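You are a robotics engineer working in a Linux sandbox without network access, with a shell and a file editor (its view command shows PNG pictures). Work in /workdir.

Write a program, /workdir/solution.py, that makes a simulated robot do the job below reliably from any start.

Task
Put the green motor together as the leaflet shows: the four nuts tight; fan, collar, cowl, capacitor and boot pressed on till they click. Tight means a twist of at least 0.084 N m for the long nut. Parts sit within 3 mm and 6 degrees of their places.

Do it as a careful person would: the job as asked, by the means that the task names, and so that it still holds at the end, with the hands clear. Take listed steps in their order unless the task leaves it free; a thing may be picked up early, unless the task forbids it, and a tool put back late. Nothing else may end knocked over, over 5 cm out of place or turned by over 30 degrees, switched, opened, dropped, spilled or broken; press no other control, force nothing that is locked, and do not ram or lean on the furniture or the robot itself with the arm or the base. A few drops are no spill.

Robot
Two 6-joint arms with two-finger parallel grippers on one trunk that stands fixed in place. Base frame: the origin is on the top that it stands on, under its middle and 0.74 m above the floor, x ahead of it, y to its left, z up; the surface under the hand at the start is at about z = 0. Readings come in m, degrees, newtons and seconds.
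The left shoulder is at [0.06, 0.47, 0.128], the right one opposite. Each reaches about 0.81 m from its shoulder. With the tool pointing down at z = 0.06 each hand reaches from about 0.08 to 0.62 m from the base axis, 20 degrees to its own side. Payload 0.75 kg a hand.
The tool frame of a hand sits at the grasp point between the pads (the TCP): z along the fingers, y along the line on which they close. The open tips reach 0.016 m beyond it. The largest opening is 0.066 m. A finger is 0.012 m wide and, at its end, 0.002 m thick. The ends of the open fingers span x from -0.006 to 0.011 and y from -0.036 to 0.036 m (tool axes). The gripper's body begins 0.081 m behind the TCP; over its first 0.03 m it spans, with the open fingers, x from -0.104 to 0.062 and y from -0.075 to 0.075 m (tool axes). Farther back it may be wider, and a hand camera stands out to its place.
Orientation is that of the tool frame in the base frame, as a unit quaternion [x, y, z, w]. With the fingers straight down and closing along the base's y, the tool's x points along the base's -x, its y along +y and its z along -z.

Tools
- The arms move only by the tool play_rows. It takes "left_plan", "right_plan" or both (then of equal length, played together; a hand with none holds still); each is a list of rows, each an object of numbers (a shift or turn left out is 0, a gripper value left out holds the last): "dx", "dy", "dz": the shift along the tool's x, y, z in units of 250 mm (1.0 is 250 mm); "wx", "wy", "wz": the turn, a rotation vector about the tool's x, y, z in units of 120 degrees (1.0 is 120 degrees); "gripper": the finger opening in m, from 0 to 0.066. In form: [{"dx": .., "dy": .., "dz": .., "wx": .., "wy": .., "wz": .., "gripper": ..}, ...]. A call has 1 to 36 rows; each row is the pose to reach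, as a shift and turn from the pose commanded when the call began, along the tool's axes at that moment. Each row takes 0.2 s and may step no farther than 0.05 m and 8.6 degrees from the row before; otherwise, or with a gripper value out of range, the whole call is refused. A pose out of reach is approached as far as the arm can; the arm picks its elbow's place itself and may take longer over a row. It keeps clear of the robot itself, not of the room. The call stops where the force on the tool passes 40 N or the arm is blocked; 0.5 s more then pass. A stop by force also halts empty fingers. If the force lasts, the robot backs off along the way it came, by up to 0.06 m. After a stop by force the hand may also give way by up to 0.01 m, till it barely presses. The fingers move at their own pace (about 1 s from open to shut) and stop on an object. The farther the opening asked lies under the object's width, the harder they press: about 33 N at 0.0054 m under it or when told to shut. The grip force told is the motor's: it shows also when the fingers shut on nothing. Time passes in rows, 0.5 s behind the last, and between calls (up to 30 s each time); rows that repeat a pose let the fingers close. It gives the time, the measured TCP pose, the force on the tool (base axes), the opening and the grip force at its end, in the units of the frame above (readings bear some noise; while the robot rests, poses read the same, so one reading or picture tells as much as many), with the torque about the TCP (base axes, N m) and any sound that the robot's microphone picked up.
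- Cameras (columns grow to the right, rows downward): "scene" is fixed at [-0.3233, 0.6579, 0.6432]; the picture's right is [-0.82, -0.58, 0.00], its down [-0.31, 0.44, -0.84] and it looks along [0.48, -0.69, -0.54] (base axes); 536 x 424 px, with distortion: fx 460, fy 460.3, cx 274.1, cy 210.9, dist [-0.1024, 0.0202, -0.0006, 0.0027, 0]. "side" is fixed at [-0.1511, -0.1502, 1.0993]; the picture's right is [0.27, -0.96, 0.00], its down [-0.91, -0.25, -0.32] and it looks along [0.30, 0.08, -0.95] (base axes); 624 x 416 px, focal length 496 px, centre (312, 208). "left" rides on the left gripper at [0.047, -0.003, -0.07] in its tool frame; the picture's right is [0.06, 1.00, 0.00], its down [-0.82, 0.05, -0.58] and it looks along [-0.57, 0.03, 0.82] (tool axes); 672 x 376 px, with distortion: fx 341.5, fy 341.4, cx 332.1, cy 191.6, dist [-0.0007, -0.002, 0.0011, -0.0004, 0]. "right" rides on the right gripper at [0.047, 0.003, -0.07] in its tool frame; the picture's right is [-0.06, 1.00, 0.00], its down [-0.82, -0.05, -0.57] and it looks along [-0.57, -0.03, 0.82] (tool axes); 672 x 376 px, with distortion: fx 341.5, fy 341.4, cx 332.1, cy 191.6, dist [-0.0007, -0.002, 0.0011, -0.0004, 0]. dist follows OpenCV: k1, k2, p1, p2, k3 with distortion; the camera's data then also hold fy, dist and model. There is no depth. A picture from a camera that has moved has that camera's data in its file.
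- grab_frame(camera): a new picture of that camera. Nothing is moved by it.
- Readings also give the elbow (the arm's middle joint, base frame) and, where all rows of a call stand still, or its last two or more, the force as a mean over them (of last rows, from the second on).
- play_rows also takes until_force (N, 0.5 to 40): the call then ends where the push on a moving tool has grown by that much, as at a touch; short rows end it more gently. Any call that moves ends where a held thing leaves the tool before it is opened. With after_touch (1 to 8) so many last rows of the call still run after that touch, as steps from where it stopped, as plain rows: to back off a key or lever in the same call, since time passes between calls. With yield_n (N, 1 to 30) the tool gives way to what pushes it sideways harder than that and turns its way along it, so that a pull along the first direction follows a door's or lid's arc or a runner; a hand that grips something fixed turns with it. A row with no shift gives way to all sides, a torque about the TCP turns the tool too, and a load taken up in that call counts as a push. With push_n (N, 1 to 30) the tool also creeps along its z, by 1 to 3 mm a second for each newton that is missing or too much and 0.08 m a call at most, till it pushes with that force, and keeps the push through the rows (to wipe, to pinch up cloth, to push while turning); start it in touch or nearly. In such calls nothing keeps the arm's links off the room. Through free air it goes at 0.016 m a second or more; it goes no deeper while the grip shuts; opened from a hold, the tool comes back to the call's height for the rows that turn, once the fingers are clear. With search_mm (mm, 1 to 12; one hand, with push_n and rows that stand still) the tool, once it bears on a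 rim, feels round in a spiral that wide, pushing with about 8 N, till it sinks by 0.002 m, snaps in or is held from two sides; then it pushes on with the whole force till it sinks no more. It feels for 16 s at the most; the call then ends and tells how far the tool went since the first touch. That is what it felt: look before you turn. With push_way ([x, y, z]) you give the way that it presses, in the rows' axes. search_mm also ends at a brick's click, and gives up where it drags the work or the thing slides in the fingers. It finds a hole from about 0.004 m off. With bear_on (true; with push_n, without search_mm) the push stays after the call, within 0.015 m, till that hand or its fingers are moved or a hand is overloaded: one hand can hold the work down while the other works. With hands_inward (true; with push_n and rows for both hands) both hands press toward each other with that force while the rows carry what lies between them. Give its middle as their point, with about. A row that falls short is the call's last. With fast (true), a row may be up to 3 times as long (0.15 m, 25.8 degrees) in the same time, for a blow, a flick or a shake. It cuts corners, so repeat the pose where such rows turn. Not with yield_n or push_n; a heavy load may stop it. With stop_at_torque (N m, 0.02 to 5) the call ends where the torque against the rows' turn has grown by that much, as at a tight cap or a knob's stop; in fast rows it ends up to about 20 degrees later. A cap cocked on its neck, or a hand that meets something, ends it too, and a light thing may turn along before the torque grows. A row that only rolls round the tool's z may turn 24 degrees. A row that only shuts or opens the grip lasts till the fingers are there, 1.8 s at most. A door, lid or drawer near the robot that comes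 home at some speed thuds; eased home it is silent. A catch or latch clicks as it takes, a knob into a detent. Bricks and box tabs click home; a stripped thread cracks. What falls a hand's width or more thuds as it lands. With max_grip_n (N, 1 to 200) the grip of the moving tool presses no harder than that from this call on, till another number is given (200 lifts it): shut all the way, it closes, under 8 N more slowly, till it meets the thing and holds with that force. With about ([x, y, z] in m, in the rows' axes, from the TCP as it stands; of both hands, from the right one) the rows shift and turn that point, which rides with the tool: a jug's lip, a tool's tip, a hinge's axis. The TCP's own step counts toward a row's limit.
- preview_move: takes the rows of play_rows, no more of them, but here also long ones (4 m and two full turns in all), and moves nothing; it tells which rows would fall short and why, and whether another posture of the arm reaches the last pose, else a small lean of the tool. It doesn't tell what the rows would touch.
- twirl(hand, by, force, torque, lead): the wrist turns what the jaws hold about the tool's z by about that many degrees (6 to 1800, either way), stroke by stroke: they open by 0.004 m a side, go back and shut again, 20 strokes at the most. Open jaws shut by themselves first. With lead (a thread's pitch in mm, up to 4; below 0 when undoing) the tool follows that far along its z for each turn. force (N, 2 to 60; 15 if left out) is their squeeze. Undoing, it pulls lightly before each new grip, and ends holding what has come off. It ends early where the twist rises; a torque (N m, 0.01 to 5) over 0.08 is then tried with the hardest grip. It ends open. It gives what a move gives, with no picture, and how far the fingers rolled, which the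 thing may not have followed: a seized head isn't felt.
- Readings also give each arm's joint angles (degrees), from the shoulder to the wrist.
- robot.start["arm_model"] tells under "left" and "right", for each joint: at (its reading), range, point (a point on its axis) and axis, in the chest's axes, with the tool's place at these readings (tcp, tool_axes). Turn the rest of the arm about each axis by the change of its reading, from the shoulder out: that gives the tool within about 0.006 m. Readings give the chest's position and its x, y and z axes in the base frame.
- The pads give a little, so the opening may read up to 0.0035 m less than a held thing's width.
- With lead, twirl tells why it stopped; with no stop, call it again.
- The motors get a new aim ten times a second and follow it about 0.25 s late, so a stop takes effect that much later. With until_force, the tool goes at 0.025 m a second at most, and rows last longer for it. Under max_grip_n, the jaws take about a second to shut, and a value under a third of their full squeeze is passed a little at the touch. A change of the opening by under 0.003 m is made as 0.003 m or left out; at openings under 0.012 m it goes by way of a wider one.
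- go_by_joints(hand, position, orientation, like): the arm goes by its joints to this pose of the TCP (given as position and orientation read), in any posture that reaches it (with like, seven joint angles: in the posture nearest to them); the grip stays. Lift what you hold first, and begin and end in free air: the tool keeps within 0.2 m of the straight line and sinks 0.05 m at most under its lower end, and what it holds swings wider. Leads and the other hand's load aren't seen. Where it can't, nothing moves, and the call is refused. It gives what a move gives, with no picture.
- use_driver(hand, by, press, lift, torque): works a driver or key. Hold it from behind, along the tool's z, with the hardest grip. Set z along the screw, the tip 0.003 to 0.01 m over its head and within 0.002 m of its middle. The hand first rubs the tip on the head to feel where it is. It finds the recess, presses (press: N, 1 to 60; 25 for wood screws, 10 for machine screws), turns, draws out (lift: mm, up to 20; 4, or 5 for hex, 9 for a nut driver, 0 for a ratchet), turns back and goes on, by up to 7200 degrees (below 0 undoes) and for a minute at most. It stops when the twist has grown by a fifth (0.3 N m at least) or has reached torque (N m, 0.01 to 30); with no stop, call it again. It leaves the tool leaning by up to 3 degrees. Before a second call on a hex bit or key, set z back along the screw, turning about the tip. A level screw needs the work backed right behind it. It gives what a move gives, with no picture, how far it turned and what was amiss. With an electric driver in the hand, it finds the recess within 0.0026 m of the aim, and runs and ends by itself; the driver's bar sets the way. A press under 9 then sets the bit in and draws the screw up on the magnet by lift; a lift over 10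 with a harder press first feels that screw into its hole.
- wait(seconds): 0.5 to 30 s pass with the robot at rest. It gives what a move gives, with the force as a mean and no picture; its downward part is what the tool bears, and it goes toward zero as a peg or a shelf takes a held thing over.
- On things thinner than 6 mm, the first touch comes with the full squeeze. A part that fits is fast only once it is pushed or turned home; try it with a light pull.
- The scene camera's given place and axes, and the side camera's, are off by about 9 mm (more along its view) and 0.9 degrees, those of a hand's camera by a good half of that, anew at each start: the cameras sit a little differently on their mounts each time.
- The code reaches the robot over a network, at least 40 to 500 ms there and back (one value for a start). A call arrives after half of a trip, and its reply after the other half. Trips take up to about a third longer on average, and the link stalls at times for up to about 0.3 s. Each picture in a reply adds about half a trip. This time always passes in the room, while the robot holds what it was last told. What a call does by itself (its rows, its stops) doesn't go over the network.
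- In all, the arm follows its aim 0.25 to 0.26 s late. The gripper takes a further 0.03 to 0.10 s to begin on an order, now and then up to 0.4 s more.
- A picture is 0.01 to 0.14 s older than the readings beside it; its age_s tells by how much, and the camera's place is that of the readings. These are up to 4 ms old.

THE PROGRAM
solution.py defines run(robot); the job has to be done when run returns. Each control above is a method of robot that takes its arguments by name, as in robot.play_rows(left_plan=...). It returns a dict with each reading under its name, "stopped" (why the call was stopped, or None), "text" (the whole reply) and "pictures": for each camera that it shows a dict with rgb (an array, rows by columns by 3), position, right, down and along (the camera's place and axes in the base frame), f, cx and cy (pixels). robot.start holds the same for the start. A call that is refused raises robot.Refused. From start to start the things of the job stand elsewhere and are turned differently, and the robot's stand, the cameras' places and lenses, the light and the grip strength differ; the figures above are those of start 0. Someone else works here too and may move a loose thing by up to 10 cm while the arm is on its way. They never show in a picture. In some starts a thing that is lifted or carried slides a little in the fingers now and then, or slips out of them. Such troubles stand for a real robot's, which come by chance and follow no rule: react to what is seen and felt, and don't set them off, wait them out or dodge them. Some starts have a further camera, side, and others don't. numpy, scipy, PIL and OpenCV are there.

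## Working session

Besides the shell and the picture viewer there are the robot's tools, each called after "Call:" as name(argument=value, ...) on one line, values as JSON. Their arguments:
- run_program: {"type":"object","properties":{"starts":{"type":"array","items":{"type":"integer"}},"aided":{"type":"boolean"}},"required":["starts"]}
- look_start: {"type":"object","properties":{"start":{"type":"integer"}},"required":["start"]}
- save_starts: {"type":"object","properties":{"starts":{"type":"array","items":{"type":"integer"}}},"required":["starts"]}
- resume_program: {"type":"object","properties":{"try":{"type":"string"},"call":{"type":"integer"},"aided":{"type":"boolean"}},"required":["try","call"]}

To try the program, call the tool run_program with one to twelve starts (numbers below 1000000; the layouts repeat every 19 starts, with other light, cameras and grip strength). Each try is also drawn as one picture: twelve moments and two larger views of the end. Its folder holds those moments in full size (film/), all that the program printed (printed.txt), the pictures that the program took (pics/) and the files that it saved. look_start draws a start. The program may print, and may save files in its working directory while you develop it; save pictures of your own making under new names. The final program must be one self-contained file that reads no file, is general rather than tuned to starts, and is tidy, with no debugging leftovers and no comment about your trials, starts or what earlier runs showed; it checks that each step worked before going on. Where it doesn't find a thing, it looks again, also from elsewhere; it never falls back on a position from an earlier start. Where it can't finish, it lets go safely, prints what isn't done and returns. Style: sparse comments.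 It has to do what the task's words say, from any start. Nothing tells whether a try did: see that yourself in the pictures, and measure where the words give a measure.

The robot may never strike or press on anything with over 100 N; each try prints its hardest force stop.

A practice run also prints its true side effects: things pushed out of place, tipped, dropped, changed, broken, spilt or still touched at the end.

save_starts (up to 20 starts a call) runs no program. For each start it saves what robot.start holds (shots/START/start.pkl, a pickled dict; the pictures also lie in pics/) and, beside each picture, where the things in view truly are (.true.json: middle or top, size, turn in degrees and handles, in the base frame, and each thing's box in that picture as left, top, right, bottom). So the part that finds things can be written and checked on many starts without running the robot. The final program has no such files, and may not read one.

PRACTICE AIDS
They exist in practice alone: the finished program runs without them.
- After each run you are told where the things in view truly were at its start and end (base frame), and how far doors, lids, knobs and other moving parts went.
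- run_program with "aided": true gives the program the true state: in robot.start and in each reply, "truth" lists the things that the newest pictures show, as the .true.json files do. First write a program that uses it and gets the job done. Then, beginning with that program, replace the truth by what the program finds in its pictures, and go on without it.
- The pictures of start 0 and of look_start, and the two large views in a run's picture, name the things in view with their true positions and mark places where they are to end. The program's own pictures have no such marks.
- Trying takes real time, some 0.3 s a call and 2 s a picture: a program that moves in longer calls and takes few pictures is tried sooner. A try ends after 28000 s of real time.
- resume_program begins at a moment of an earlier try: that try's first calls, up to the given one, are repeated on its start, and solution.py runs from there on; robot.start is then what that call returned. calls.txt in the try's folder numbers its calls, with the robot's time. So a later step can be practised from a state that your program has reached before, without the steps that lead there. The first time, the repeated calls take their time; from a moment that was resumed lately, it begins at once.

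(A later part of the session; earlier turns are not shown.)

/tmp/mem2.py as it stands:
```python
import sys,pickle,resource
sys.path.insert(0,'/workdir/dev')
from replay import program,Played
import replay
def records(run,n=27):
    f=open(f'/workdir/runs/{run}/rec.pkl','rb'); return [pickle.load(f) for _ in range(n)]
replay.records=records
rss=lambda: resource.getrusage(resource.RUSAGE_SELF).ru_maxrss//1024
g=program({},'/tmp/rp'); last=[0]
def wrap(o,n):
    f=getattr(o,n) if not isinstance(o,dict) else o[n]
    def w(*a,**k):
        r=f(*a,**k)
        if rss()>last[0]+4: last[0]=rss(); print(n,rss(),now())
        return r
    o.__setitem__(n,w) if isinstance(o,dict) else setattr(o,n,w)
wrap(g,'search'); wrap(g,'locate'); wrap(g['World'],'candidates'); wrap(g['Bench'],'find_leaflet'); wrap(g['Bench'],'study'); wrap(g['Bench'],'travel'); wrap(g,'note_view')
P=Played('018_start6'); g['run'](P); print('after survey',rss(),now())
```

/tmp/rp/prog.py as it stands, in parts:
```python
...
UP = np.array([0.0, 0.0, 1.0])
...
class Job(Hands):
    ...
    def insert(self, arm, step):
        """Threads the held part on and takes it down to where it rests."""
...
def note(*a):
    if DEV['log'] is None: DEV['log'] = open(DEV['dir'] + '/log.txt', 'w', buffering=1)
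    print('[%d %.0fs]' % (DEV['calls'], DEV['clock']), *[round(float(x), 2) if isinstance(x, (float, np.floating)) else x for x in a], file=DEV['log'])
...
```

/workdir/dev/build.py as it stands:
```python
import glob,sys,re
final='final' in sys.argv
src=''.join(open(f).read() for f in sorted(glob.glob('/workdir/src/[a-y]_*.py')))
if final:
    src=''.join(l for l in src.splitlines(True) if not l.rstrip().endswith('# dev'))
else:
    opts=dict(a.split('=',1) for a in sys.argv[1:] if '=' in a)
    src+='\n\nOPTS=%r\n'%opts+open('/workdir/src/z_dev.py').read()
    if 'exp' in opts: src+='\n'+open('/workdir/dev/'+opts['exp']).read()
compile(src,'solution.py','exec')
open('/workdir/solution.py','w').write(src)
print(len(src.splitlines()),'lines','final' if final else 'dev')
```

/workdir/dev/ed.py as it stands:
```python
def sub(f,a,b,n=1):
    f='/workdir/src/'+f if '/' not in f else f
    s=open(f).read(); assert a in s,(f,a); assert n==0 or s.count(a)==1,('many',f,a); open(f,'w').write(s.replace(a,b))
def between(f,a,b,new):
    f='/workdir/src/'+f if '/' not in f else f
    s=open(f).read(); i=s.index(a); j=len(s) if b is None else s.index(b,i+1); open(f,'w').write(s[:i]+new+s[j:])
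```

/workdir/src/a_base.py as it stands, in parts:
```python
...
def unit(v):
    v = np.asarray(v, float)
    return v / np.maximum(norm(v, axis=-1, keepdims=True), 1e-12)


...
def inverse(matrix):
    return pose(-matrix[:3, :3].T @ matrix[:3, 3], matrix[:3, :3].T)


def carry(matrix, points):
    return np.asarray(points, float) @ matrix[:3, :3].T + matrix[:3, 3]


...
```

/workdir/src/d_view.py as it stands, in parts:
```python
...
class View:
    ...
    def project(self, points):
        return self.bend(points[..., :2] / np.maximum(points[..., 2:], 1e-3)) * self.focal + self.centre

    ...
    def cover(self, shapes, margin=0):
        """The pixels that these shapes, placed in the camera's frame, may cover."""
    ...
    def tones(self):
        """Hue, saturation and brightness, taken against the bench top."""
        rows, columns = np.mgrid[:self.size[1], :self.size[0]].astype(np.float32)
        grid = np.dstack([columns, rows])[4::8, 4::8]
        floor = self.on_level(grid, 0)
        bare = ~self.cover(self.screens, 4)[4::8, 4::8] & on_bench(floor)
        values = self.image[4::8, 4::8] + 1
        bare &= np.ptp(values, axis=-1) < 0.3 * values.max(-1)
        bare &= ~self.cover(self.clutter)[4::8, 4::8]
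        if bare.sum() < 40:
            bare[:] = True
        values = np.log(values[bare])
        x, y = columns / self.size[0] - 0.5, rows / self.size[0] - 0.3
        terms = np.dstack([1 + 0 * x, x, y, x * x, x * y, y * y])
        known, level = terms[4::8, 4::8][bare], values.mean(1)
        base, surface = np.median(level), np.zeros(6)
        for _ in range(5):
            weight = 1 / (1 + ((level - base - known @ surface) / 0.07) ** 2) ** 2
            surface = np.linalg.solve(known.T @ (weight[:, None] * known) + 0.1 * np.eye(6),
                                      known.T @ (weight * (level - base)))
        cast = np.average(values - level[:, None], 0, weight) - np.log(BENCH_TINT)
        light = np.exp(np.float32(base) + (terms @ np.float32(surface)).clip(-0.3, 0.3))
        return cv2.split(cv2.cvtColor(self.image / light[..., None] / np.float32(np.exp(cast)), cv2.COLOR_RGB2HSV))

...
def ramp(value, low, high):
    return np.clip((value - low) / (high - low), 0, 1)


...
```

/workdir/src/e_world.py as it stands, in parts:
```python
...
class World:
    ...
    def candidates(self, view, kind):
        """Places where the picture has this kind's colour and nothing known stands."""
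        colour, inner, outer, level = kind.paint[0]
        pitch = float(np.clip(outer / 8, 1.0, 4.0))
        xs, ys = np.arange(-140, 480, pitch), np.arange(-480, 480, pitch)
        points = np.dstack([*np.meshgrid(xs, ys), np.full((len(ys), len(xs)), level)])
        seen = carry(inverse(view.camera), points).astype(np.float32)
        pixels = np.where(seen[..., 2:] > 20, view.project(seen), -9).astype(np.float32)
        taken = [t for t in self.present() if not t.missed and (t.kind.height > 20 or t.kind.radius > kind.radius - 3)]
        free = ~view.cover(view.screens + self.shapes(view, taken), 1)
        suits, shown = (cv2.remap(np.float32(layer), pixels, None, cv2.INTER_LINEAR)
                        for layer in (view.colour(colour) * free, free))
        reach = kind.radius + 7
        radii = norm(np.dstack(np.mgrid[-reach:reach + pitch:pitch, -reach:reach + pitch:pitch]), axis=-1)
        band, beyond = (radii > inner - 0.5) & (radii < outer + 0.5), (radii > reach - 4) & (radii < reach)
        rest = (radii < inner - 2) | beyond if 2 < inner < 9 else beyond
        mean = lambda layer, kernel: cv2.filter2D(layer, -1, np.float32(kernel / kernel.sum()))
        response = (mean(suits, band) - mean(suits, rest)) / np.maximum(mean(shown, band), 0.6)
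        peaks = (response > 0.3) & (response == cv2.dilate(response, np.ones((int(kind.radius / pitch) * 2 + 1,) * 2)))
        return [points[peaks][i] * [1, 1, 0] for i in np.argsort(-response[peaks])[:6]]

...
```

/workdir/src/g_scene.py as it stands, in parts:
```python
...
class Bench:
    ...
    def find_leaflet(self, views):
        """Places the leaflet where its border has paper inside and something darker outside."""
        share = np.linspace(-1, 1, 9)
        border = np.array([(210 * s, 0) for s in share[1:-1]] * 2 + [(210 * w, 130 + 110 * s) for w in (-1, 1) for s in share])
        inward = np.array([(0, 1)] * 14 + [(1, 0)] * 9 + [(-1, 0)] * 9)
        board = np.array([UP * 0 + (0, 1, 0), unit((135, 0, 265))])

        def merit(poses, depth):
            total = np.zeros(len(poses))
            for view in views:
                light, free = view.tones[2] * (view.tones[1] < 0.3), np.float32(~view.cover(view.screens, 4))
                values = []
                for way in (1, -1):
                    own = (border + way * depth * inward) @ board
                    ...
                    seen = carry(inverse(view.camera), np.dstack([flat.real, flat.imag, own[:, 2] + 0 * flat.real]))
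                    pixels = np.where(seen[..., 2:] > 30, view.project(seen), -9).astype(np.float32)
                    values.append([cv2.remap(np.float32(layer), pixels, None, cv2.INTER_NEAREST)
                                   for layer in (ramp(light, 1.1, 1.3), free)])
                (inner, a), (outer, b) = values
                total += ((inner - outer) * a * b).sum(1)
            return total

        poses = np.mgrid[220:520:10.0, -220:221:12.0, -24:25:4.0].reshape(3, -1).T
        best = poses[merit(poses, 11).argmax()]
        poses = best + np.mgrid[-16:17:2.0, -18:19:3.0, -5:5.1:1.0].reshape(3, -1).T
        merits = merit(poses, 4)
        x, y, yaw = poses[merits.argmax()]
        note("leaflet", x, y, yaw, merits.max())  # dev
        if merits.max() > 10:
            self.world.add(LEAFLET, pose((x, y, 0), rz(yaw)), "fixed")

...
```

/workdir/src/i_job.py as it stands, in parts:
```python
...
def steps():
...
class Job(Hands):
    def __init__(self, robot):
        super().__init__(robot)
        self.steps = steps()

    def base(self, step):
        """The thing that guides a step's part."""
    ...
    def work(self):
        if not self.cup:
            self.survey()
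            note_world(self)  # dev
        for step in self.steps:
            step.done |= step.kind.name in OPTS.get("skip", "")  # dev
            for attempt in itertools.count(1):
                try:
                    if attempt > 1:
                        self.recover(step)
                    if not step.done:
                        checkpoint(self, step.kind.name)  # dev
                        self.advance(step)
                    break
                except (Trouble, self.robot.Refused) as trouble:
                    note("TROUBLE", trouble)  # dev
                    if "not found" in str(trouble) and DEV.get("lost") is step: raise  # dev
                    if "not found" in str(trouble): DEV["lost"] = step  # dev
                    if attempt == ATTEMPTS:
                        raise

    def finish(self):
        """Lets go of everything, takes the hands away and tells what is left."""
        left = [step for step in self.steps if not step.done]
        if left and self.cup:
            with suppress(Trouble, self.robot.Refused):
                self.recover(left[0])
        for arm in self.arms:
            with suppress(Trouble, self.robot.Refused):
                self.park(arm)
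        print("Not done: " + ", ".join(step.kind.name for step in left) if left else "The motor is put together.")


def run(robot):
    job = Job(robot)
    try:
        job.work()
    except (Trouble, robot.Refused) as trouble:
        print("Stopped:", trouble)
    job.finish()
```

```bash
cd /workdir; cat > /tmp/e2.py <<'EOF'
import sys; sys.path.insert(0,'/workdir/dev')
from ed import sub, between
between('g_scene.py','''        board = np.array([UP * 0''','''        poses = np.mgrid[220:520''','''        board = np.array([(0, 1, 0), unit((135, 0, 265))])

        def pixels(view, poses, own):
            flat = (own[:, 0] + 1j * own[:, 1]) * np.exp(1j * np.radians(poses[:, 2:])) + poses[:, :1] + 1j * poses[:, 1:2]
            seen = carry(inverse(view.camera), np.dstack([flat.real, flat.imag, own[:, 2] + 0 * flat.real]))
            return np.where(seen[..., 2:] > 30, view.project(seen), -9).astype(np.float32)

        def merit(poses, depth):
            total = np.zeros(len(poses))
            for view in views:
                light = ramp(view.tones[2] * (view.tones[1] < 0.3), 1.1, 1.3)
                layers = np.float32(np.dstack([light, ~view.cover(view.screens, 4)]))
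                for batch in np.array_split(np.arange(len(poses)), 12):
                    inner, outer = (cv2.remap(layers, pixels(view, poses[batch], (border + by * inward) @ board), None,
                                              cv2.INTER_NEAREST) for by in (depth, -depth))
                    total[batch] += ((inner - outer)[..., 0] * (inner * outer)[..., 1]).sum(1)
            return total

''')
between('e_world.py','''        points = np.dstack([*np.meshgrid(xs, ys)''','''        taken = [t for t''','''        pixels = np.empty((len(ys), len(xs), 2), np.float32)
        for rows in np.array_split(np.arange(len(ys)), 16):
            seen = carry(inverse(view.camera), np.stack(np.meshgrid(xs, ys[rows], level), -1)[:, :, 0])
            pixels[rows] = np.where(seen[..., 2:] > 20, view.project(seen), -9)
''')
sub('e_world.py','''        return [points[peaks][i] * [1, 1, 0] for i in np.argsort(-response[peaks])[:6]]''','''        return [np.array([xs[j], ys[i], 0]) for i, j in np.argwhere(peaks)[np.argsort(-response[peaks])[:6]]]''')
EOF
python /tmp/e2.py; python dev/build.py; export OMP_NUM_THREADS=1 OPENBLAS_NUM_THREADS=1; time timeout 500 python /tmp/mem2.py; grep -E "leaflet|found" /tmp/rp/log.txt | head -30; grep -E "leaflet|found" runs/018_start6/log.txt | head -20
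```

```text
2345 lines dev
travel 94 94
search 147 114
ncv/modules/imgproc/src/color.simd_helpers.hpp:94: error: (-2:Unspecified error) in function 'cv::impl::{anonymous}::CvtHelper<VScn, VDcn, VDepth, sizePolicy>::CvtHelper(cv::InputArray, cv::OutputArray, int) [with VScn = cv::impl::{anonymous}::Set<3, 4>; VDcn = cv::impl::{anonymous}::Set<3>; VDepth = cv::impl::{anonymous}::Set<0, 5>; cv::impl::{anonymous}::SizePolicy sizePolicy = cv::impl::<unnamed>::NONE; cv::InputArray = const cv::_InputArray&; cv::OutputArray = const cv::_OutputArray&]'
> Unsupported depth of input image:
>     'VDepth::contains(depth)'
> where
>     'depth' is 6 (CV_64F)


after survey 149 128
[26 45s] leaflet 338.0 -55.0 2.0 80.38
[26 45s] found end shield [196.78 317.98] 0.69 1.0
[26 45s] found nut [ 96.71 209.85] 0.85 1.0
[26 45s] found slinger [78.52 30.55] 0.82 1.0
[26 45s] found nut [33.32 89.84] 0.85 1.0
[26 45s] found nut [ 49.52 175.75] 0.85 1.0
[26 45s] found nut [ 12.07 177.2 ] 0.84 1.0
[26 45s] found bearing [173.    97.69] 0.79 0.87
[26 45s] found cowl [ 237.66 -360.08] 0.87 1.0
[26 45s] found fan [ 261.   -229.58] 0.85 1.0
[26 45s] found boot [ 135.2  -299.89] 0.97 1.0
[26 45s] found capacitor [ 120.05 -131.23] 0.93 1.0
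[26 45s] found collar [ 183.75 -215.73] 0.89 0.89
[26 45s] found spacer [ 130.63 -206.78] 0.86 1.0
[26 45s] found dust seal [  21.93 -166.67] 0.84 0.91
[34 68s]   thing leaflet fixed  [338. -55.   0.] yaw 2.0 lean 0.0 [8.  8.  0.1]
[270 543s] found nut [ 20.62 171.4 ] 0.78 1.0
[270 543s] found nut [ 96.22 106.59] 0.72 1.0
[345 718s] found nut [ 52.87 171.67] 0.85 1.0
[554 1185s] found fan [ 257.25 -229.68] 0.86 1.0
real	0m1.119s
user	0m0.891s
sys	0m0.116s
```

```bash
cd /workdir; python - <<'EOF'
import sys; sys.path.insert(0,'/workdir/dev')
from ed import sub, between
sub('d_view.py','x, y = columns / self.size[0] - 0.5, rows / self.size[0] - 0.3','x, y = columns / len(rows[0]) - 0.5, rows / len(rows[0]) - 0.3')
EOF
python dev/build.py; export OMP_NUM_THREADS=1 OPENBLAS_NUM_THREADS=1; time timeout 500 python /tmp/mem2.py; grep -E "leaflet|found" /tmp/rp/log.txt | head -30
```

```text
2345 lines dev
travel 95 94
search 147 114
search 167 143
search 174 174
search 185 185
search 190 190
after survey 194 182
[26 45s] leaflet 344.0 -46.0 2.0 84.83
[26 45s] found end shield  [199.15 318.66] 0.69 1.0
[26 45s] found nut  [ 99.8  207.88] 0.82 1.0
[26 45s] found slinger  [83.75 29.72] 0.84 1.0
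[26 45s] found nut  [38.77 87.82] 0.85 1.0
[26 45s] found nut  [ 54.2  173.51] 0.85 1.0
[26 45s] found nut  [ 17.56 174.08] 0.84 1.0
[26 45s] found bearing  [176.34  97.81] 0.8 0.83
[26 45s] found cowl  [ 241.2  -358.92] 0.85 1.0
[26 45s] found fan  [ 264.08 -228.79] 0.85 1.0
[26 45s] found boot  [ 138.76 -298.98] 0.97 1.0
[26 45s] found capacitor  [ 123.02 -130.91] 0.93 1.0
[26 45s] found collar  [ 186.84 -214.98] 0.89 0.89
[26 45s] found spacer  [ 133.84 -206.18] 0.81 1.0
[26 45s] found dust seal  [  25.11 -167.07] 0.8 0.87
real	0m26.691s
user	0m25.512s
sys	0m0.221s
```

```bash
cd /workdir; python - <<'EOF'
import sys; sys.path.insert(0,'/workdir/dev')
from ed import sub, between
sub('i_job.py','''        self.steps = steps()
''','''        self.steps = steps()
        self.troubles = (Trouble, robot.Refused, ValueError)
''')
sub('i_job.py','''                except (Trouble, self.robot.Refused) as trouble:
                    note("TROUBLE", trouble)  # dev
''','''                except self.troubles as trouble:
                    note("TROUBLE", trouble, "" if isinstance(trouble, Trouble) else traceback.format_exc())  # dev
''')
sub('i_job.py','with suppress(Trouble, self.robot.Refused):','with suppress(*self.troubles):',0)
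sub('i_job.py','''    except (Trouble, robot.Refused) as trouble:
        print("Stopped:", trouble)
    job.finish()''','''    except job.troubles as trouble:
        print("Stopped:", trouble)
    job.finish()''')
EOF
python dev/build.py; export OMP_NUM_THREADS=1 OPENBLAS_NUM_THREADS=1; timeout 300 python dev/fake.py 1 2 2>&1 | tail -12; python dev/build.py; rm -rf /tmp/src_019; cp -r src /tmp/src_019; df -h /workdir | tail -1; du -sh runs
```

```text
2346 lines dev
The motor is put together.
1 calls 390 sim 567 cpu 21 roto:L10/0.4 slin:L20/5.8 bear:L20/7.0 end:L10/2.5 nut:L0/4.1 nut:L0/4.6 nut:L0/6.1 nut:L0/8.8 dust:R0/3.4 spac:R0/3.8 fan:R30/3.6 coll:R0/3.2 cowl:R0/0.9 capa:R10/1.2 boot:R0/3.5
The motor is put together.
2 calls 504 sim 583 cpu 33 roto:L10/0.9 DRAG  slin:L30/6.2 bear:R0/4.1 end:L10/2.5 nut:L0/3.8 nut:L0/4.6 nut:L0/4.3 RELAY nut:R0/4.0 dust:R0/3.1 spac:R0/3.5 fan:R20/2.8 coll:R0/3.7 cowl:R10/0.5 capa:R10/1.1 boot:R0/3.7
2346 lines dev
/dev/vda        252G  4.9G   77G   6% /
3.0G	runs
```

Call:
run_program(starts=[0,1,2,3,4,5,7,8,9,10,11,12], aided=true)

```text
start 0: the program ran to its end; ended at 702 s after 131 calls; force stops 0; side effects: none; picture: runs/019_start0/film.png
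truly, at the start (base frame, m): cleaned rotor middle [0.18, 0.155, 0.091], turned -90.0 degrees; white grease slinger middle [0.033, 0.115, 0.004], turned -114.0 degrees; sealed motor bearing middle [0.105, 0.096, 0.004], turned -101.0 degrees; green end shield middle [0.226, 0.321, 0.012], turned -85.0 degrees; black dust seal middle [-0.016, -0.101, 0.004], turned -105.0 degrees; brass spacer middle [-0.076, -0.132, 0.004], turned -65.0 degrees; long nut middle [0.143, 0.234, 0.007], turned -99.0 degrees; long nut middle [0.044, 0.288, 0.007], turned -93.0 degrees; long nut middle [-0.03, 0.096, 0.007], turned -67.0 degrees; long nut middle [0.091, 0.324, 0.007], turned -66.0 degrees; yellow cooling fan middle [0.087, -0.143, 0.011], turned -81.0 degrees; red fan collar middle [0.011, -0.345, 0.005], turned -126.0 degrees; black fan cowl middle [0.232, -0.315, 0.034], turned -112.0 degrees; white motor capacitor middle [0.208, -0.155, 0.028], turned -60.0 degrees; blue capacitor boot middle [0.083, -0.271, 0.008], turned -61.0 degrees; winding wire coil middle [0.5, -0.4, 0.009], turned -70.0 degrees
truly, at the end (base frame, m): cleaned rotor middle [0.18, 0.155, 0.091], turned -90.0 degrees; white grease slinger middle [0.033, 0.115, 0.004], turned -114.0 degrees; sealed motor bearing middle [0.105, 0.096, 0.004], turned -101.0 degrees; green end shield middle [0.226, 0.321, 0.012], turned -85.0 degrees; black dust seal middle [-0.016, -0.101, 0.004], turned -105.0 degrees; brass spacer middle [-0.076, -0.132, 0.004], turned -65.0 degrees; long nut middle [0.143, 0.234, 0.007], turned -99.0 degrees; long nut middle [0.044, 0.288, 0.007], turned -93.0 degrees; long nut middle [-0.03, 0.096, 0.007], turned -67.0 degrees; long nut middle [0.091, 0.324, 0.007],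 turned -66.0 degrees; yellow cooling fan middle [0.087, -0.143, 0.011], turned -81.0 degrees; red fan collar middle [0.011, -0.345, 0.005], turned -126.0 degrees; black fan cowl middle [0.232, -0.315, 0.034], turned -112.0 degrees; white motor capacitor middle [0.208, -0.155, 0.028], turned -60.0 degrees; blue capacitor boot middle [0.083, -0.271, 0.008], turned -61.0 degrees; winding wire coil middle [0.5, -0.4, 0.009], turned -70.0 degrees
Stopped: the rotor was not found
Not done: rotor, slinger, bearing, end shield, nut, nut, nut, nut, dust seal, spacer, fan, collar, cowl, capacitor, boot

start 1: the program ran to its end; ended at 1274 s after 811 calls; force stops 0; side effects: none; picture: runs/019_start1/film.png
truly, at the start (base frame, m): cleaned rotor middle [0.18, 0.155, 0.091], turned -90.0 degrees; white grease slinger middle [0.148, 0.079, 0.004], turned -64.0 degrees; sealed motor bearing middle [-0.071, 0.076, 0.004], turned -93.0 degrees; green end shield middle [0.238, 0.256, 0.012], turned -88.0 degrees; black dust seal middle [0.014, -0.246, 0.004], turned -95.0 degrees; brass spacer middle [-0.022, -0.286, 0.004], turned -115.0 degrees; long nut middle [0.16, 0.233, 0.007], turned -52.0 degrees; long nut middle [-0.032, 0.155, 0.007], turned -63.0 degrees; long nut middle [0.122, 0.126, 0.007], turned -110.0 degrees; long nut middle [0.128, 0.164, 0.007], turned -124.0 degrees; yellow cooling fan middle [0.027, -0.11, 0.011], turned -96.0 degrees; red fan collar middle [0.079, -0.176, 0.005], turned -93.0 degrees; black fan cowl middle [0.207, -0.363, 0.034], turned -65.0 degrees; white motor capacitor middle [0.171, -0.179, 0.028], turned -71.0 degrees; blue capacitor boot middle [0.07, -0.266, 0.008], turned -118.0 degrees; motor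 leaflet middle [0.375, -0.058, 0.133], turned -86.0 degrees
truly, at the end (base frame, m): cleaned rotor middle [0.14, -0.02, 0.097], turned -99.0 degrees; white grease slinger middle [0.14, -0.02, 0.11], turned -64.0 degrees; green end shield middle [0.14, -0.02, 0.118], turned -90.0 degrees; black dust seal middle [0.14, -0.02, 0.134], turned -127.0 degrees; brass spacer middle [0.14, -0.02, 0.142], turned -147.0 degrees; long nut middle [0.18, 0.02, 0.122], turned 9.0 degrees; long nut middle [0.1, 0.02, 0.122], turned -60.0 degrees; long nut middle [0.18, -0.06, 0.122], turned -143.0 degrees; long nut middle [0.1, -0.06, 0.122], turned -82.0 degrees; yellow cooling fan middle [0.14, -0.02, 0.158], turned -106.0 degrees; red fan collar middle [0.14, -0.02, 0.173], turned -112.0 degrees; black fan cowl middle [0.14, -0.02, 0.149], turned -19.0 degrees; white motor capacitor middle [0.14, -0.094, 0.082], turned -49.0 degrees; blue capacitor boot middle [0.14, -0.094, 0.107], turned -113.0 degrees; motor leaflet middle [0.375, -0.058, 0.133], turned -86.0 degrees; winding wire coil middle [0.5, -0.4, 0.009], turned -70.0 degrees
The motor is put together.

start 2: the program ran to its end; ended at 1045 s after 671 calls; force stops 0; side effects: mot nut3 on the floor; picture: runs/019_start2/film.png
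truly, at the start (base frame, m): cleaned rotor middle [0.23, 0.155, 0.091], turned -90.0 degrees; white grease slinger middle [0.106, 0.034, 0.004], turned -86.0 degrees; sealed motor bearing middle [0.103, 0.094, 0.004], turned -84.0 degrees; green end shield middle [0.221, 0.268, 0.012], turned -81.0 degrees; black dust seal middle [0.177, -0.233, 0.004], turned -78.0 degrees; brass spacer middle [0.018, -0.136, 0.004], turned -104.0 degrees; long nut middle [0.034, 0.141, 0.007], turned -75.0 degrees; long nut middle [0.018, 0.251, 0.007], turned -108.0 degrees; long nut middle [0.091, 0.189, 0.007], turned -101.0 degrees; long nut middle [0.172, 0.347, 0.007], turned -96.0 degrees; yellow cooling fan middle [0.149, -0.137, 0.011], turned -84.0 degrees; red fan collar middle [0.113, -0.282, 0.005], turned -97.0 degrees; black fan cowl middle [0.342, -0.289, 0.034], turned -79.0 degrees; white motor capacitor middle [0.227, -0.17, 0.028], turned -97.0 degrees; blue capacitor boot middle [0.199, -0.335, 0.008], turned -118.0 degrees; stripped grey stator middle [0.56, 0.44, 0.024], turned -70.0 degrees
truly, at the end (base frame, m): cleaned rotor middle [0.19, -0.02, 0.097], turned -110.0 degrees; white grease slinger middle [0.19, -0.02, 0.11], turned -79.0 degrees; sealed motor bearing middle [0.19, -0.02, 0.118], turned -76.0 degrees; green end shield middle [0.19, -0.02, 0.118], turned -90.0 degrees; black dust seal middle [0.177, -0.233, 0.004], turned -78.0 degrees; brass spacer middle [0.018, -0.136, 0.004], turned -104.0 degrees; long nut middle [0.15, -0.06, 0.122], turned -81.0 degrees; long nut middle [0.15, 0.02, 0.122], turned 7.0 degrees; long nut middle [0.23, 0.02, 0.122], turned -40.0 degrees; long nut middle [-0.121, -0.027, -0.733], turned 155.0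 degrees; yellow cooling fan middle [0.149, -0.137, 0.011], turned -84.0 degrees; red fan collar middle [0.113, -0.282, 0.005], turned -97.0 degrees; black fan cowl middle [0.342, -0.289, 0.034], turned -79.0 degrees; white motor capacitor middle [0.227, -0.17, 0.028], turned -97.0 degrees; blue capacitor boot middle [0.199, -0.335, 0.008], turned -118.0 degrees; motor leaflet middle [0.413, 0.052, 0.133], turned -85.0 degrees
Stopped: the nut was not found
Not done: nut, dust seal, spacer, fan, collar, cowl, capacitor, boot

start 3: the program ran to its end; ended at 1401 s after 987 calls; force stops 0; side effects: none; picture: runs/019_start3/film.png
truly, at the start (base frame, m): cleaned rotor middle [0.23, 0.155, 0.091], turned -90.0 degrees; white grease slinger middle [0.132, 0.089, 0.004], turned -59.0 degrees; sealed motor bearing middle [0.047, 0.075, 0.004], turned -68.0 degrees; green end shield middle [0.325, 0.285, 0.012], turned -113.0 degrees; black dust seal middle [0.131, -0.221, 0.004], turned -89.0 degrees; long nut middle [0.005, 0.161, 0.007], turned -99.0 degrees; long nut middle [0.018, 0.293, 0.007], turned -61.0 degrees; long nut middle [0.184, 0.101, 0.007], turned -71.0 degrees; long nut middle [0.174, 0.224, 0.007], turned -73.0 degrees; yellow cooling fan middle [0.133, -0.13, 0.011], turned -94.0 degrees; red fan collar middle [0.022, -0.28, 0.005], turned -98.0 degrees; black fan cowl middle [0.292, -0.288, 0.034], turned -96.0 degrees; white motor capacitor middle [0.249, -0.13, 0.028], turned -66.0 degrees; blue capacitor boot middle [0.156, -0.332, 0.008], turned -87.0 degrees; stripped grey stator middle [0.56, 0.44, 0.024], turned -70.0 degrees; scrap tray middle [0.22, 0.65, 0.013], turned -90.0 degrees
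truly, at the end (base frame, m): cleaned rotor middle [0.19, -0.02, 0.097], turned -101.0 degrees; white grease slinger middle [0.19, -0.02, 0.11], turned -58.0 degrees; sealed motor bearing middle [0.19, -0.02, 0.118], turned -34.0 degrees; green end shield middle [0.19, -0.02, 0.118], turned 180.0 degrees; long nut middle [0.23, 0.02, 0.122], turned -39.0 degrees; long nut middle [0.15, -0.06, 0.122], turned -31.0 degrees; long nut middle [0.15, 0.02, 0.122], turned -174.0 degrees; long nut middle [0.23, -0.06, 0.122], turned -82.0 degrees; yellow cooling fan middle [0.19, -0.02, 0.158], turned -108.0 degrees; black fan cowl middle [0.19, -0.02, 0.149], turned -53.0 degrees; white motor capacitor middle [0.19, -0.094, 0.082], turned -41.0 degrees; blue capacitor boot middle [0.19, -0.094, 0.107], turned -50.0 degrees; motor leaflet middle [0.468, -0.057, 0.133], turned -90.0 degrees; winding wire coil middle [0.55, -0.4, 0.009], turned -70.0 degrees; scrap tray middle [0.22, 0.65, 0.013], turned -90.0 degrees; stripped grey stator middle [0.56, 0.44, 0.024], turned -70.0 degrees
The motor is put together.

start 4: the program ran to its end; ended at 1387 s after 896 calls; force stops 0; side effects: none; picture: runs/019_start4/film.png
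truly, at the start (base frame, m): cleaned rotor middle [0.18, 0.155, 0.091], turned -90.0 degrees; white grease slinger middle [0.077, 0.16, 0.004], turned -106.0 degrees; sealed motor bearing middle [0.085, 0.07, 0.004], turned -60.0 degrees; green end shield middle [0.212, 0.298, 0.012], turned -78.0 degrees; black dust seal middle [-0.005, -0.127, 0.004], turned -87.0 degrees; brass spacer middle [-0.039, -0.182, 0.004], turned -109.0 degrees; long nut middle [0.014, 0.186, 0.007], turned -84.0 degrees; long nut middle [0.189, 0.215, 0.007], turned -98.0 degrees; long nut middle [0.02, 0.142, 0.007], turned -94.0 degrees; long nut middle [0.035, 0.304, 0.007], turned -57.0 degrees; yellow cooling fan middle [0.183, -0.175, 0.011], turned -81.0 degrees; red fan collar middle [0.053, -0.292, 0.005], turned -88.0 degrees; black fan cowl middle [0.261, -0.328, 0.034], turned -119.0 degrees; white motor capacitor middle [0.292, -0.179, 0.028], turned -89.0 degrees; blue capacitor boot middle [0.071, -0.231, 0.008], turned -53.0 degrees; winding wire coil middle [0.5, -0.4, 0.009], turned -70.0 degrees
truly, at the end (base frame, m): cleaned rotor middle [0.14, -0.02, 0.097], turned -100.0 degrees; white grease slinger middle [0.14, -0.02, 0.11], turned -99.0 degrees; sealed motor bearing middle [0.14, -0.02, 0.118], turned -59.0 degrees; green end shield middle [0.14, -0.02, 0.118], turned -90.0 degrees; black dust seal middle [0.14, -0.02, 0.134], turned -179.0 degrees; long nut middle [0.18, 0.02, 0.122], turned 17.0 degrees; long nut middle [0.18, -0.06, 0.122], turned -87.0 degrees; long nut middle [0.1, -0.06, 0.122], turned 30.0 degrees; long nut middle [0.1, 0.02, 0.122], turned 5.0 degrees; yellow cooling fan middle [0.14, -0.02, 0.158], turned -58.0 degrees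; red fan collar middle [0.14, -0.02, 0.173], turned -96.0 degrees; black fan cowl middle [0.14, -0.02, 0.149], turned -78.0 degrees; white motor capacitor middle [0.14, -0.094, 0.082], turned -55.0 degrees; blue capacitor boot middle [0.14, -0.094, 0.107], turned -55.0 degrees; winding wire coil middle [0.5, -0.4, 0.009], turned -70.0 degrees; stripped grey stator middle [0.51, 0.44, 0.024], turned -70.0 degrees
The motor is put together.

start 5: the program ran to its end; ended at 1033 s after 484 calls; force stops 0; side effects: none; picture: runs/019_start5/film.png
truly, at the start (base frame, m): cleaned rotor middle [0.18, 0.155, 0.091], turned -90.0 degrees; white grease slinger middle [0.046, 0.09, 0.004], turned -101.0 degrees; sealed motor bearing middle [-0.008, 0.145, 0.004], turned -72.0 degrees; green end shield middle [0.167, 0.254, 0.012], turned -95.0 degrees; black dust seal middle [-0.025, -0.084, 0.004], turned -82.0 degrees; long nut middle [0.047, 0.185, 0.007], turned -104.0 degrees; long nut middle [-0.042, 0.241, 0.007], turned -57.0 degrees; long nut middle [-0.077, 0.132, 0.007], turned -118.0 degrees; long nut middle [0.008, 0.247, 0.007], turned -63.0 degrees; yellow cooling fan middle [0.153, -0.151, 0.011], turned -91.0 degrees; red fan collar middle [0.007, -0.242, 0.005], turned -119.0 degrees; black fan cowl middle [0.211, -0.339, 0.034], turned -58.0 degrees; white motor capacitor middle [0.176, -0.227, 0.028], turned -103.0 degrees; blue capacitor boot middle [0.103, -0.236, 0.008], turned -60.0 degrees; winding wire coil middle [0.5, -0.4, 0.009], turned -70.0 degrees; stripped grey stator middle [0.51, 0.44, 0.024], turned -70.0 degrees
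truly, at the end (base frame, m): cleaned rotor middle [0.14, -0.02, 0.097], turned -100.0 degrees; white grease slinger middle [0.14, -0.019, 0.11], turned -122.0 degrees; sealed motor bearing middle [0.14, -0.02, 0.118], turned -22.0 degrees; green end shield middle [0.14, -0.02, 0.118], turned -90.0 degrees; black dust seal middle [-0.025, -0.084, 0.004], turned -82.0 degrees; long nut middle [0.18, 0.02, 0.122], turned -59.0 degrees; long nut middle [0.1, -0.06, 0.122], turned -20.0 degrees; long nut middle [0.1, 0.02, 0.122], turned 29.0 degrees; long nut middle [0.004, 0.264, 0.007], turned -179.0 degrees; yellow cooling fan middle [0.153, -0.151, 0.011], turned -91.0 degrees; red fan collar middle [0.007, -0.242, 0.005], turned -119.0 degrees; black fan cowl middle [0.211, -0.339, 0.034], turned -58.0 degrees; white motor capacitor middle [0.176, -0.227, 0.028], turned -103.0 degrees; blue capacitor boot middle [0.103, -0.236, 0.008], turned -60.0 degrees; winding wire coil middle [0.5, -0.4, 0.009], turned -70.0 degrees; stripped grey stator middle [0.51, 0.44, 0.024], turned -70.0 degrees
Stopped: the nut was not found
Not done: nut, dust seal, spacer, fan, collar, cowl, capacitor, boot

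start 7: the program ran to its end; ended at 414 s after 233 calls; force stops 0; side effects: none; picture: runs/019_start7/film.png
truly, at the start (base frame, m): cleaned rotor middle [0.23, 0.105, 0.091], turned -90.0 degrees; white grease slinger middle [0.233, 0.032, 0.004], turned -103.0 degrees; sealed motor bearing middle [0.046, 0.085, 0.004], turned -62.0 degrees; green end shield middle [0.268, 0.221, 0.012], turned -63.0 degrees; black dust seal middle [0.064, -0.232, 0.004], turned -96.0 degrees; brass spacer middle [0.138, -0.289, 0.004], turned -67.0 degrees; long nut middle [0.173, 0.112, 0.007], turned -92.0 degrees; long nut middle [0.088, 0.134, 0.007], turned -94.0 degrees; long nut middle [0.1, 0.036, 0.007], turned -62.0 degrees; long nut middle [0.046, 0.248, 0.007], turned -104.0 degrees; yellow cooling fan middle [0.041, -0.149, 0.011], turned -114.0 degrees; red fan collar middle [0.032, -0.319, 0.005], turned -80.0 degrees; black fan cowl middle [0.257, -0.348, 0.034], turned -68.0 degrees; white motor capacitor middle [0.195, -0.187, 0.028], turned -125.0 degrees; blue capacitor boot middle [0.222, -0.248, 0.008], turned -91.0 degrees; motor leaflet middle [0.476, 0.021, 0.133], turned -82.0 degrees
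truly, at the end (base frame, m): cleaned rotor middle [0.19, -0.07, 0.097], turned -92.0 degrees; white grease slinger middle [0.233, 0.032, 0.004], turned -103.0 degrees; sealed motor bearing middle [0.046, 0.085, 0.004], turned -62.0 degrees; green end shield middle [0.268, 0.221, 0.012], turned -63.0 degrees; black dust seal middle [0.064, -0.232, 0.004], turned -96.0 degrees; brass spacer middle [0.138, -0.289, 0.004], turned -67.0 degrees; long nut middle [0.173, 0.112, 0.007], turned -92.0 degrees; long nut middle [0.088, 0.134, 0.007], turned -94.0 degrees; long nut middle [0.1, 0.036, 0.007], turned -62.0 degrees; long nut middle [0.046, 0.248, 0.007], turned -104.0 degrees; yellow cooling fan middle [0.041, -0.149, 0.011], turned -114.0 degrees; red fan collar middle [0.032, -0.319, 0.005], turned -80.0 degrees; black fan cowl middle [0.257, -0.348, 0.034], turned -68.0 degrees; white motor capacitor middle [0.195, -0.187, 0.028], turned -125.0 degrees; blue capacitor boot middle [0.222, -0.248, 0.008], turned -91.0 degrees; scrap tray middle [0.22, 0.6, 0.013], turned -90.0 degrees
Stopped: the slinger was not where it had been
Not done: slinger, bearing, end shield, nut, nut, nut, nut, dust seal, spacer, fan, collar, cowl, capacitor, boot

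start 8: the program ran to its end; ended at 1315 s after 893 calls; force stops 0; side effects: none; picture: runs/019_start8/film.png
truly, at the start (base frame, m): cleaned rotor middle [0.18, 0.155, 0.091], turned -90.0 degrees; white grease slinger middle [0.095, 0.067, 0.004], turned -102.0 degrees; sealed motor bearing middle [-0.068, 0.114, 0.004], turned -71.0 degrees; green end shield middle [0.194, 0.283, 0.012], turned -94.0 degrees; black dust seal middle [0.004, -0.174, 0.004], turned -121.0 degrees; brass spacer middle [-0.046, -0.119, 0.004], turned -111.0 degrees; long nut middle [0.059, 0.208, 0.007], turned -76.0 degrees; long nut middle [0.062, 0.291, 0.007], turned -94.0 degrees; long nut middle [-0.03, 0.235, 0.007], turned -84.0 degrees; long nut middle [0.09, 0.34, 0.007], turned -114.0 degrees; yellow cooling fan middle [0.104, -0.193, 0.011], turned -76.0 degrees; red fan collar middle [0.019, -0.284, 0.005], turned -93.0 degrees; black fan cowl middle [0.291, -0.351, 0.034], turned -118.0 degrees; white motor capacitor middle [0.247, -0.109, 0.028], turned -73.0 degrees; blue capacitor boot middle [0.107, -0.324, 0.008], turned -128.0 degrees; stripped grey stator middle [0.51, 0.44, 0.024], turned -70.0 degrees
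truly, at the end (base frame, m): cleaned rotor middle [0.14, -0.02, 0.097], turned -99.0 degrees; white grease slinger middle [0.14, -0.02, 0.11], turned -93.0 degrees; sealed motor bearing middle [0.14, -0.02, 0.118], turned -53.0 degrees; green end shield middle [0.14, -0.02, 0.118], turned -90.0 degrees; black dust seal middle [0.14, -0.02, 0.134], turned -133.0 degrees; brass spacer middle [0.14, -0.02, 0.142], turned -46.0 degrees; long nut middle [0.18, -0.06, 0.122], turned -31.0 degrees; long nut middle [0.1, -0.06, 0.122], turned -89.0 degrees; long nut middle [0.1, 0.02, 0.122], turned 29.0 degrees; long nut middle [0.18, 0.02, 0.122], turned -51.0 degrees; yellow cooling fan middle [0.14, -0.02, 0.158], turned -64.0 degrees; red fan collar middle [0.14, -0.02, 0.173], turned -124.0 degrees; black fan cowl middle [0.14, -0.02, 0.149], turned -63.0 degrees; white motor capacitor middle [0.14, -0.094, 0.082], turned -58.0 degrees; blue capacitor boot middle [0.14, -0.094, 0.107], turned -141.0 degrees; winding wire coil middle [0.5, -0.4, 0.009], turned -70.0 degrees
The motor is put together.

start 9: the program ran to its end; ended at 1339 s after 804 calls; force stops 1, the hardest at 41 N; side effects: none; picture: runs/019_start9/film.png
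truly, at the start (base frame, m): cleaned rotor middle [0.18, 0.155, 0.091], turned -90.0 degrees; white grease slinger middle [0.2, 0.068, 0.004], turned -100.0 degrees; sealed motor bearing middle [0.135, 0.103, 0.004], turned -84.0 degrees; green end shield middle [0.159, 0.262, 0.012], turned -124.0 degrees; black dust seal middle [-0.024, -0.075, 0.004], turned -67.0 degrees; brass spacer middle [0.046, -0.121, 0.004], turned -127.0 degrees; long nut middle [0.074, 0.098, 0.007], turned -64.0 degrees; long nut middle [-0.028, 0.164, 0.007], turned -60.0 degrees; long nut middle [-0.005, 0.13, 0.007], turned -103.0 degrees; yellow cooling fan middle [0.133, -0.156, 0.011], turned -64.0 degrees; red fan collar middle [0.054, -0.206, 0.005], turned -57.0 degrees; black fan cowl middle [0.214, -0.313, 0.034], turned -67.0 degrees; white motor capacitor middle [0.243, -0.172, 0.028], turned -83.0 degrees; blue capacitor boot middle [0.001, -0.26, 0.008], turned -81.0 degrees; stripped grey stator middle [0.51, 0.44, 0.024], turned -70.0 degrees; winding wire coil middle [0.5, -0.4, 0.009], turned -70.0 degrees
truly, at the end (base frame, m): cleaned rotor middle [0.14, -0.02, 0.097], turned -99.0 degrees; white grease slinger middle [0.14, -0.02, 0.11], turned -112.0 degrees; sealed motor bearing middle [0.14, -0.02, 0.118], turned -38.0 degrees; green end shield middle [0.14, -0.02, 0.118], turned -90.0 degrees; long nut middle [0.1, 0.02, 0.122], turned 33.0 degrees; long nut middle [0.18, -0.06, 0.122], turned -150.0 degrees; long nut middle [0.1, -0.06, 0.122], turned -22.0 degrees; yellow cooling fan middle [0.14, -0.02, 0.158], turned -62.0 degrees; black fan cowl middle [0.14, -0.02, 0.149], turned -39.0 degrees; white motor capacitor middle [0.14, -0.094, 0.082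], turned -61.0 degrees; blue capacitor boot middle [0.14, -0.094, 0.107], turned -75.0 degrees; motor leaflet middle [0.407, 0.092, 0.133], turned -95.0 degrees; winding wire coil middle [0.5, -0.4, 0.009], turned -70.0 degrees; stripped grey stator middle [0.51, 0.44, 0.024], turned -70.0 degrees; scrap tray middle [0.17, 0.65, 0.013], turned -90.0 degrees
The motor is put together.

start 10: the program ran to its end; ended at 1500 s after 1017 calls; force stops 0; side effects: none; picture: runs/019_start10/film.png
truly, at the start (base frame, m): cleaned rotor middle [0.23, 0.105, 0.091], turned -90.0 degrees; white grease slinger middle [0.171, 0.098, 0.004], turned -102.0 degrees; sealed motor bearing middle [0.109, -0.008, 0.004], turned -121.0 degrees; green end shield middle [0.219, 0.274, 0.012], turned -79.0 degrees; black dust seal middle [0.046, -0.109, 0.004], turned -53.0 degrees; brass spacer middle [-0.004, -0.231, 0.004], turned -92.0 degrees; long nut middle [0.035, 0.114, 0.007], turned -119.0 degrees; long nut middle [0.001, 0.161, 0.007], turned -117.0 degrees; long nut middle [0.144, 0.147, 0.007], turned -123.0 degrees; long nut middle [0.001, 0.255, 0.007], turned -70.0 degrees; yellow cooling fan middle [0.217, -0.244, 0.011], turned -79.0 degrees; red fan collar middle [0.007, -0.322, 0.005], turned -70.0 degrees; black fan cowl middle [0.306, -0.397, 0.034], turned -80.0 degrees; white motor capacitor middle [0.125, -0.187, 0.028], turned -60.0 degrees; blue capacitor boot middle [0.172, -0.331, 0.008], turned -61.0 degrees; winding wire coil middle [0.55, -0.45, 0.009], turned -70.0 degrees
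truly, at the end (base frame, m): cleaned rotor middle [0.19, -0.07, 0.097], turned -90.0 degrees; white grease slinger middle [0.19, -0.069, 0.11], turned -32.0 degrees; sealed motor bearing middle [0.19, -0.07, 0.118], turned -101.0 degrees; green end shield middle [0.19, -0.07, 0.118], turned -90.0 degrees; black dust seal middle [0.19, -0.069, 0.134], turned -32.0 degrees; long nut middle [0.23, -0.11, 0.122], turned -91.0 degrees; long nut middle [0.15, -0.11, 0.122], turned -32.0 degrees; long nut middle [0.23, -0.03, 0.122], turned -68.0 degrees; long nut middle [0.15, -0.03, 0.122], turned 1.0 degrees; yellow cooling fan middle [0.19, -0.07, 0.158], turned -59.0 degrees; red fan collar middle [0.19, -0.07, 0.173], turned -111.0 degrees; black fan cowl middle [0.19, -0.07, 0.149], turned -28.0 degrees; white motor capacitor middle [0.19, -0.144, 0.082], turned -80.0 degrees; blue capacitor boot middle [0.19, -0.144, 0.107], turned -23.0 degrees; motor leaflet middle [0.498, -0.151, 0.133], turned -92.0 degrees; scrap tray middle [0.22, 0.6, 0.013], turned -90.0 degrees
The motor is put together.

start 11: the program ran to its end; ended at 1020 s after 466 calls; force stops 0; side effects: none; picture: runs/019_start11/film.png
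truly, at the start (base frame, m): cleaned rotor middle [0.18, 0.155, 0.091], turned -90.0 degrees; white grease slinger middle [0.022, 0.137, 0.004], turned -82.0 degrees; sealed motor bearing middle [-0.059, 0.143, 0.004], turned -118.0 degrees; green end shield middle [0.293, 0.247, 0.012], turned -100.0 degrees; black dust seal middle [-0.071, -0.07, 0.004], turned -57.0 degrees; brass spacer middle [0.096, -0.234, 0.004], turned -94.0 degrees; long nut middle [0.184, 0.101, 0.007], turned -101.0 degrees; long nut middle [-0.034, 0.268, 0.007], turned -70.0 degrees; long nut middle [0.138, 0.232, 0.007], turned -70.0 degrees; long nut middle [0.119, 0.326, 0.007], turned -51.0 degrees; yellow cooling fan middle [0.018, -0.11, 0.011], turned -63.0 degrees; red fan collar middle [-0.074, -0.256, 0.005], turned -69.0 degrees; black fan cowl middle [0.204, -0.323, 0.034], turned -74.0 degrees; white motor capacitor middle [0.237, -0.133, 0.028], turned -98.0 degrees; blue capacitor boot middle [0.219, -0.205, 0.008], turned -120.0 degrees; stripped grey stator middle [0.51, 0.44, 0.024], turned -70.0 degrees
truly, at the end (base frame, m): cleaned rotor middle [0.14, -0.02, 0.097], turned -99.0 degrees; white grease slinger middle [0.14, -0.02, 0.11], turned -112.0 degrees; sealed motor bearing middle [0.14, -0.02, 0.118], turned -98.0 degrees; green end shield middle [0.14, -0.021, 0.118], turned -180.0 degrees; black dust seal middle [-0.071, -0.07, 0.004], turned -57.0 degrees; brass spacer middle [0.096, -0.234, 0.004], turned -94.0 degrees; long nut middle [0.22, 0.088, 0.007], turned -74.0 degrees; long nut middle [0.18, -0.06, 0.122], turned -32.0 degrees; long nut middle [0.1, 0.02, 0.122], turned 9.0 degrees; long nut middle [0.1, -0.06, 0.122], turned -26.0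 degrees; yellow cooling fan middle [0.018, -0.11, 0.011], turned -63.0 degrees; red fan collar middle [-0.074, -0.256, 0.005], turned -69.0 degrees; black fan cowl middle [0.204, -0.323, 0.034], turned -74.0 degrees; white motor capacitor middle [0.237, -0.133, 0.028], turned -98.0 degrees; blue capacitor boot middle [0.219, -0.205, 0.008], turned -120.0 degrees; winding wire coil middle [0.5, -0.4, 0.009], turned -70.0 degrees
Stopped: the nut was not found
Not done: nut, dust seal, spacer, fan, collar, cowl, capacitor, boot

start 12: the program ran to its end; ended at 435 s after 143 calls; force stops 0; side effects: none; picture: runs/019_start12/film.png
truly, at the start (base frame, m): cleaned rotor middle [0.18, 0.155, 0.091], turned -90.0 degrees; white grease slinger middle [0.095, 0.072, 0.004], turned -105.0 degrees; sealed motor bearing middle [0.038, 0.093, 0.004], turned -99.0 degrees; green end shield middle [0.178, 0.283, 0.012], turned -103.0 degrees; black dust seal middle [-0.052, -0.091, 0.004], turned -81.0 degrees; brass spacer middle [-0.012, -0.108, 0.004], turned -76.0 degrees; long nut middle [0.08, 0.234, 0.007], turned -91.0 degrees; long nut middle [0.079, 0.313, 0.007], turned -69.0 degrees; long nut middle [-0.07, 0.167, 0.007], turned -57.0 degrees; long nut middle [0.023, 0.187, 0.007], turned -69.0 degrees; yellow cooling fan middle [0.194, -0.149, 0.011], turned -79.0 degrees; red fan collar middle [0.022, -0.342, 0.005], turned -122.0 degrees; black fan cowl middle [0.302, -0.263, 0.034], turned -92.0 degrees; white motor capacitor middle [0.1, -0.119, 0.028], turned -74.0 degrees; blue capacitor boot middle [0.124, -0.258, 0.008], turned -92.0 degrees; motor leaflet middle [0.413, 0.107, 0.133], turned -79.0 degrees
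truly, at the end (base frame, m): 
Stopped: the slinger was not found
Not done: slinger, bearing, end shield, nut, nut, nut, nut, dust seal, spacer, fan, collar, cowl, capacitor, boot
```

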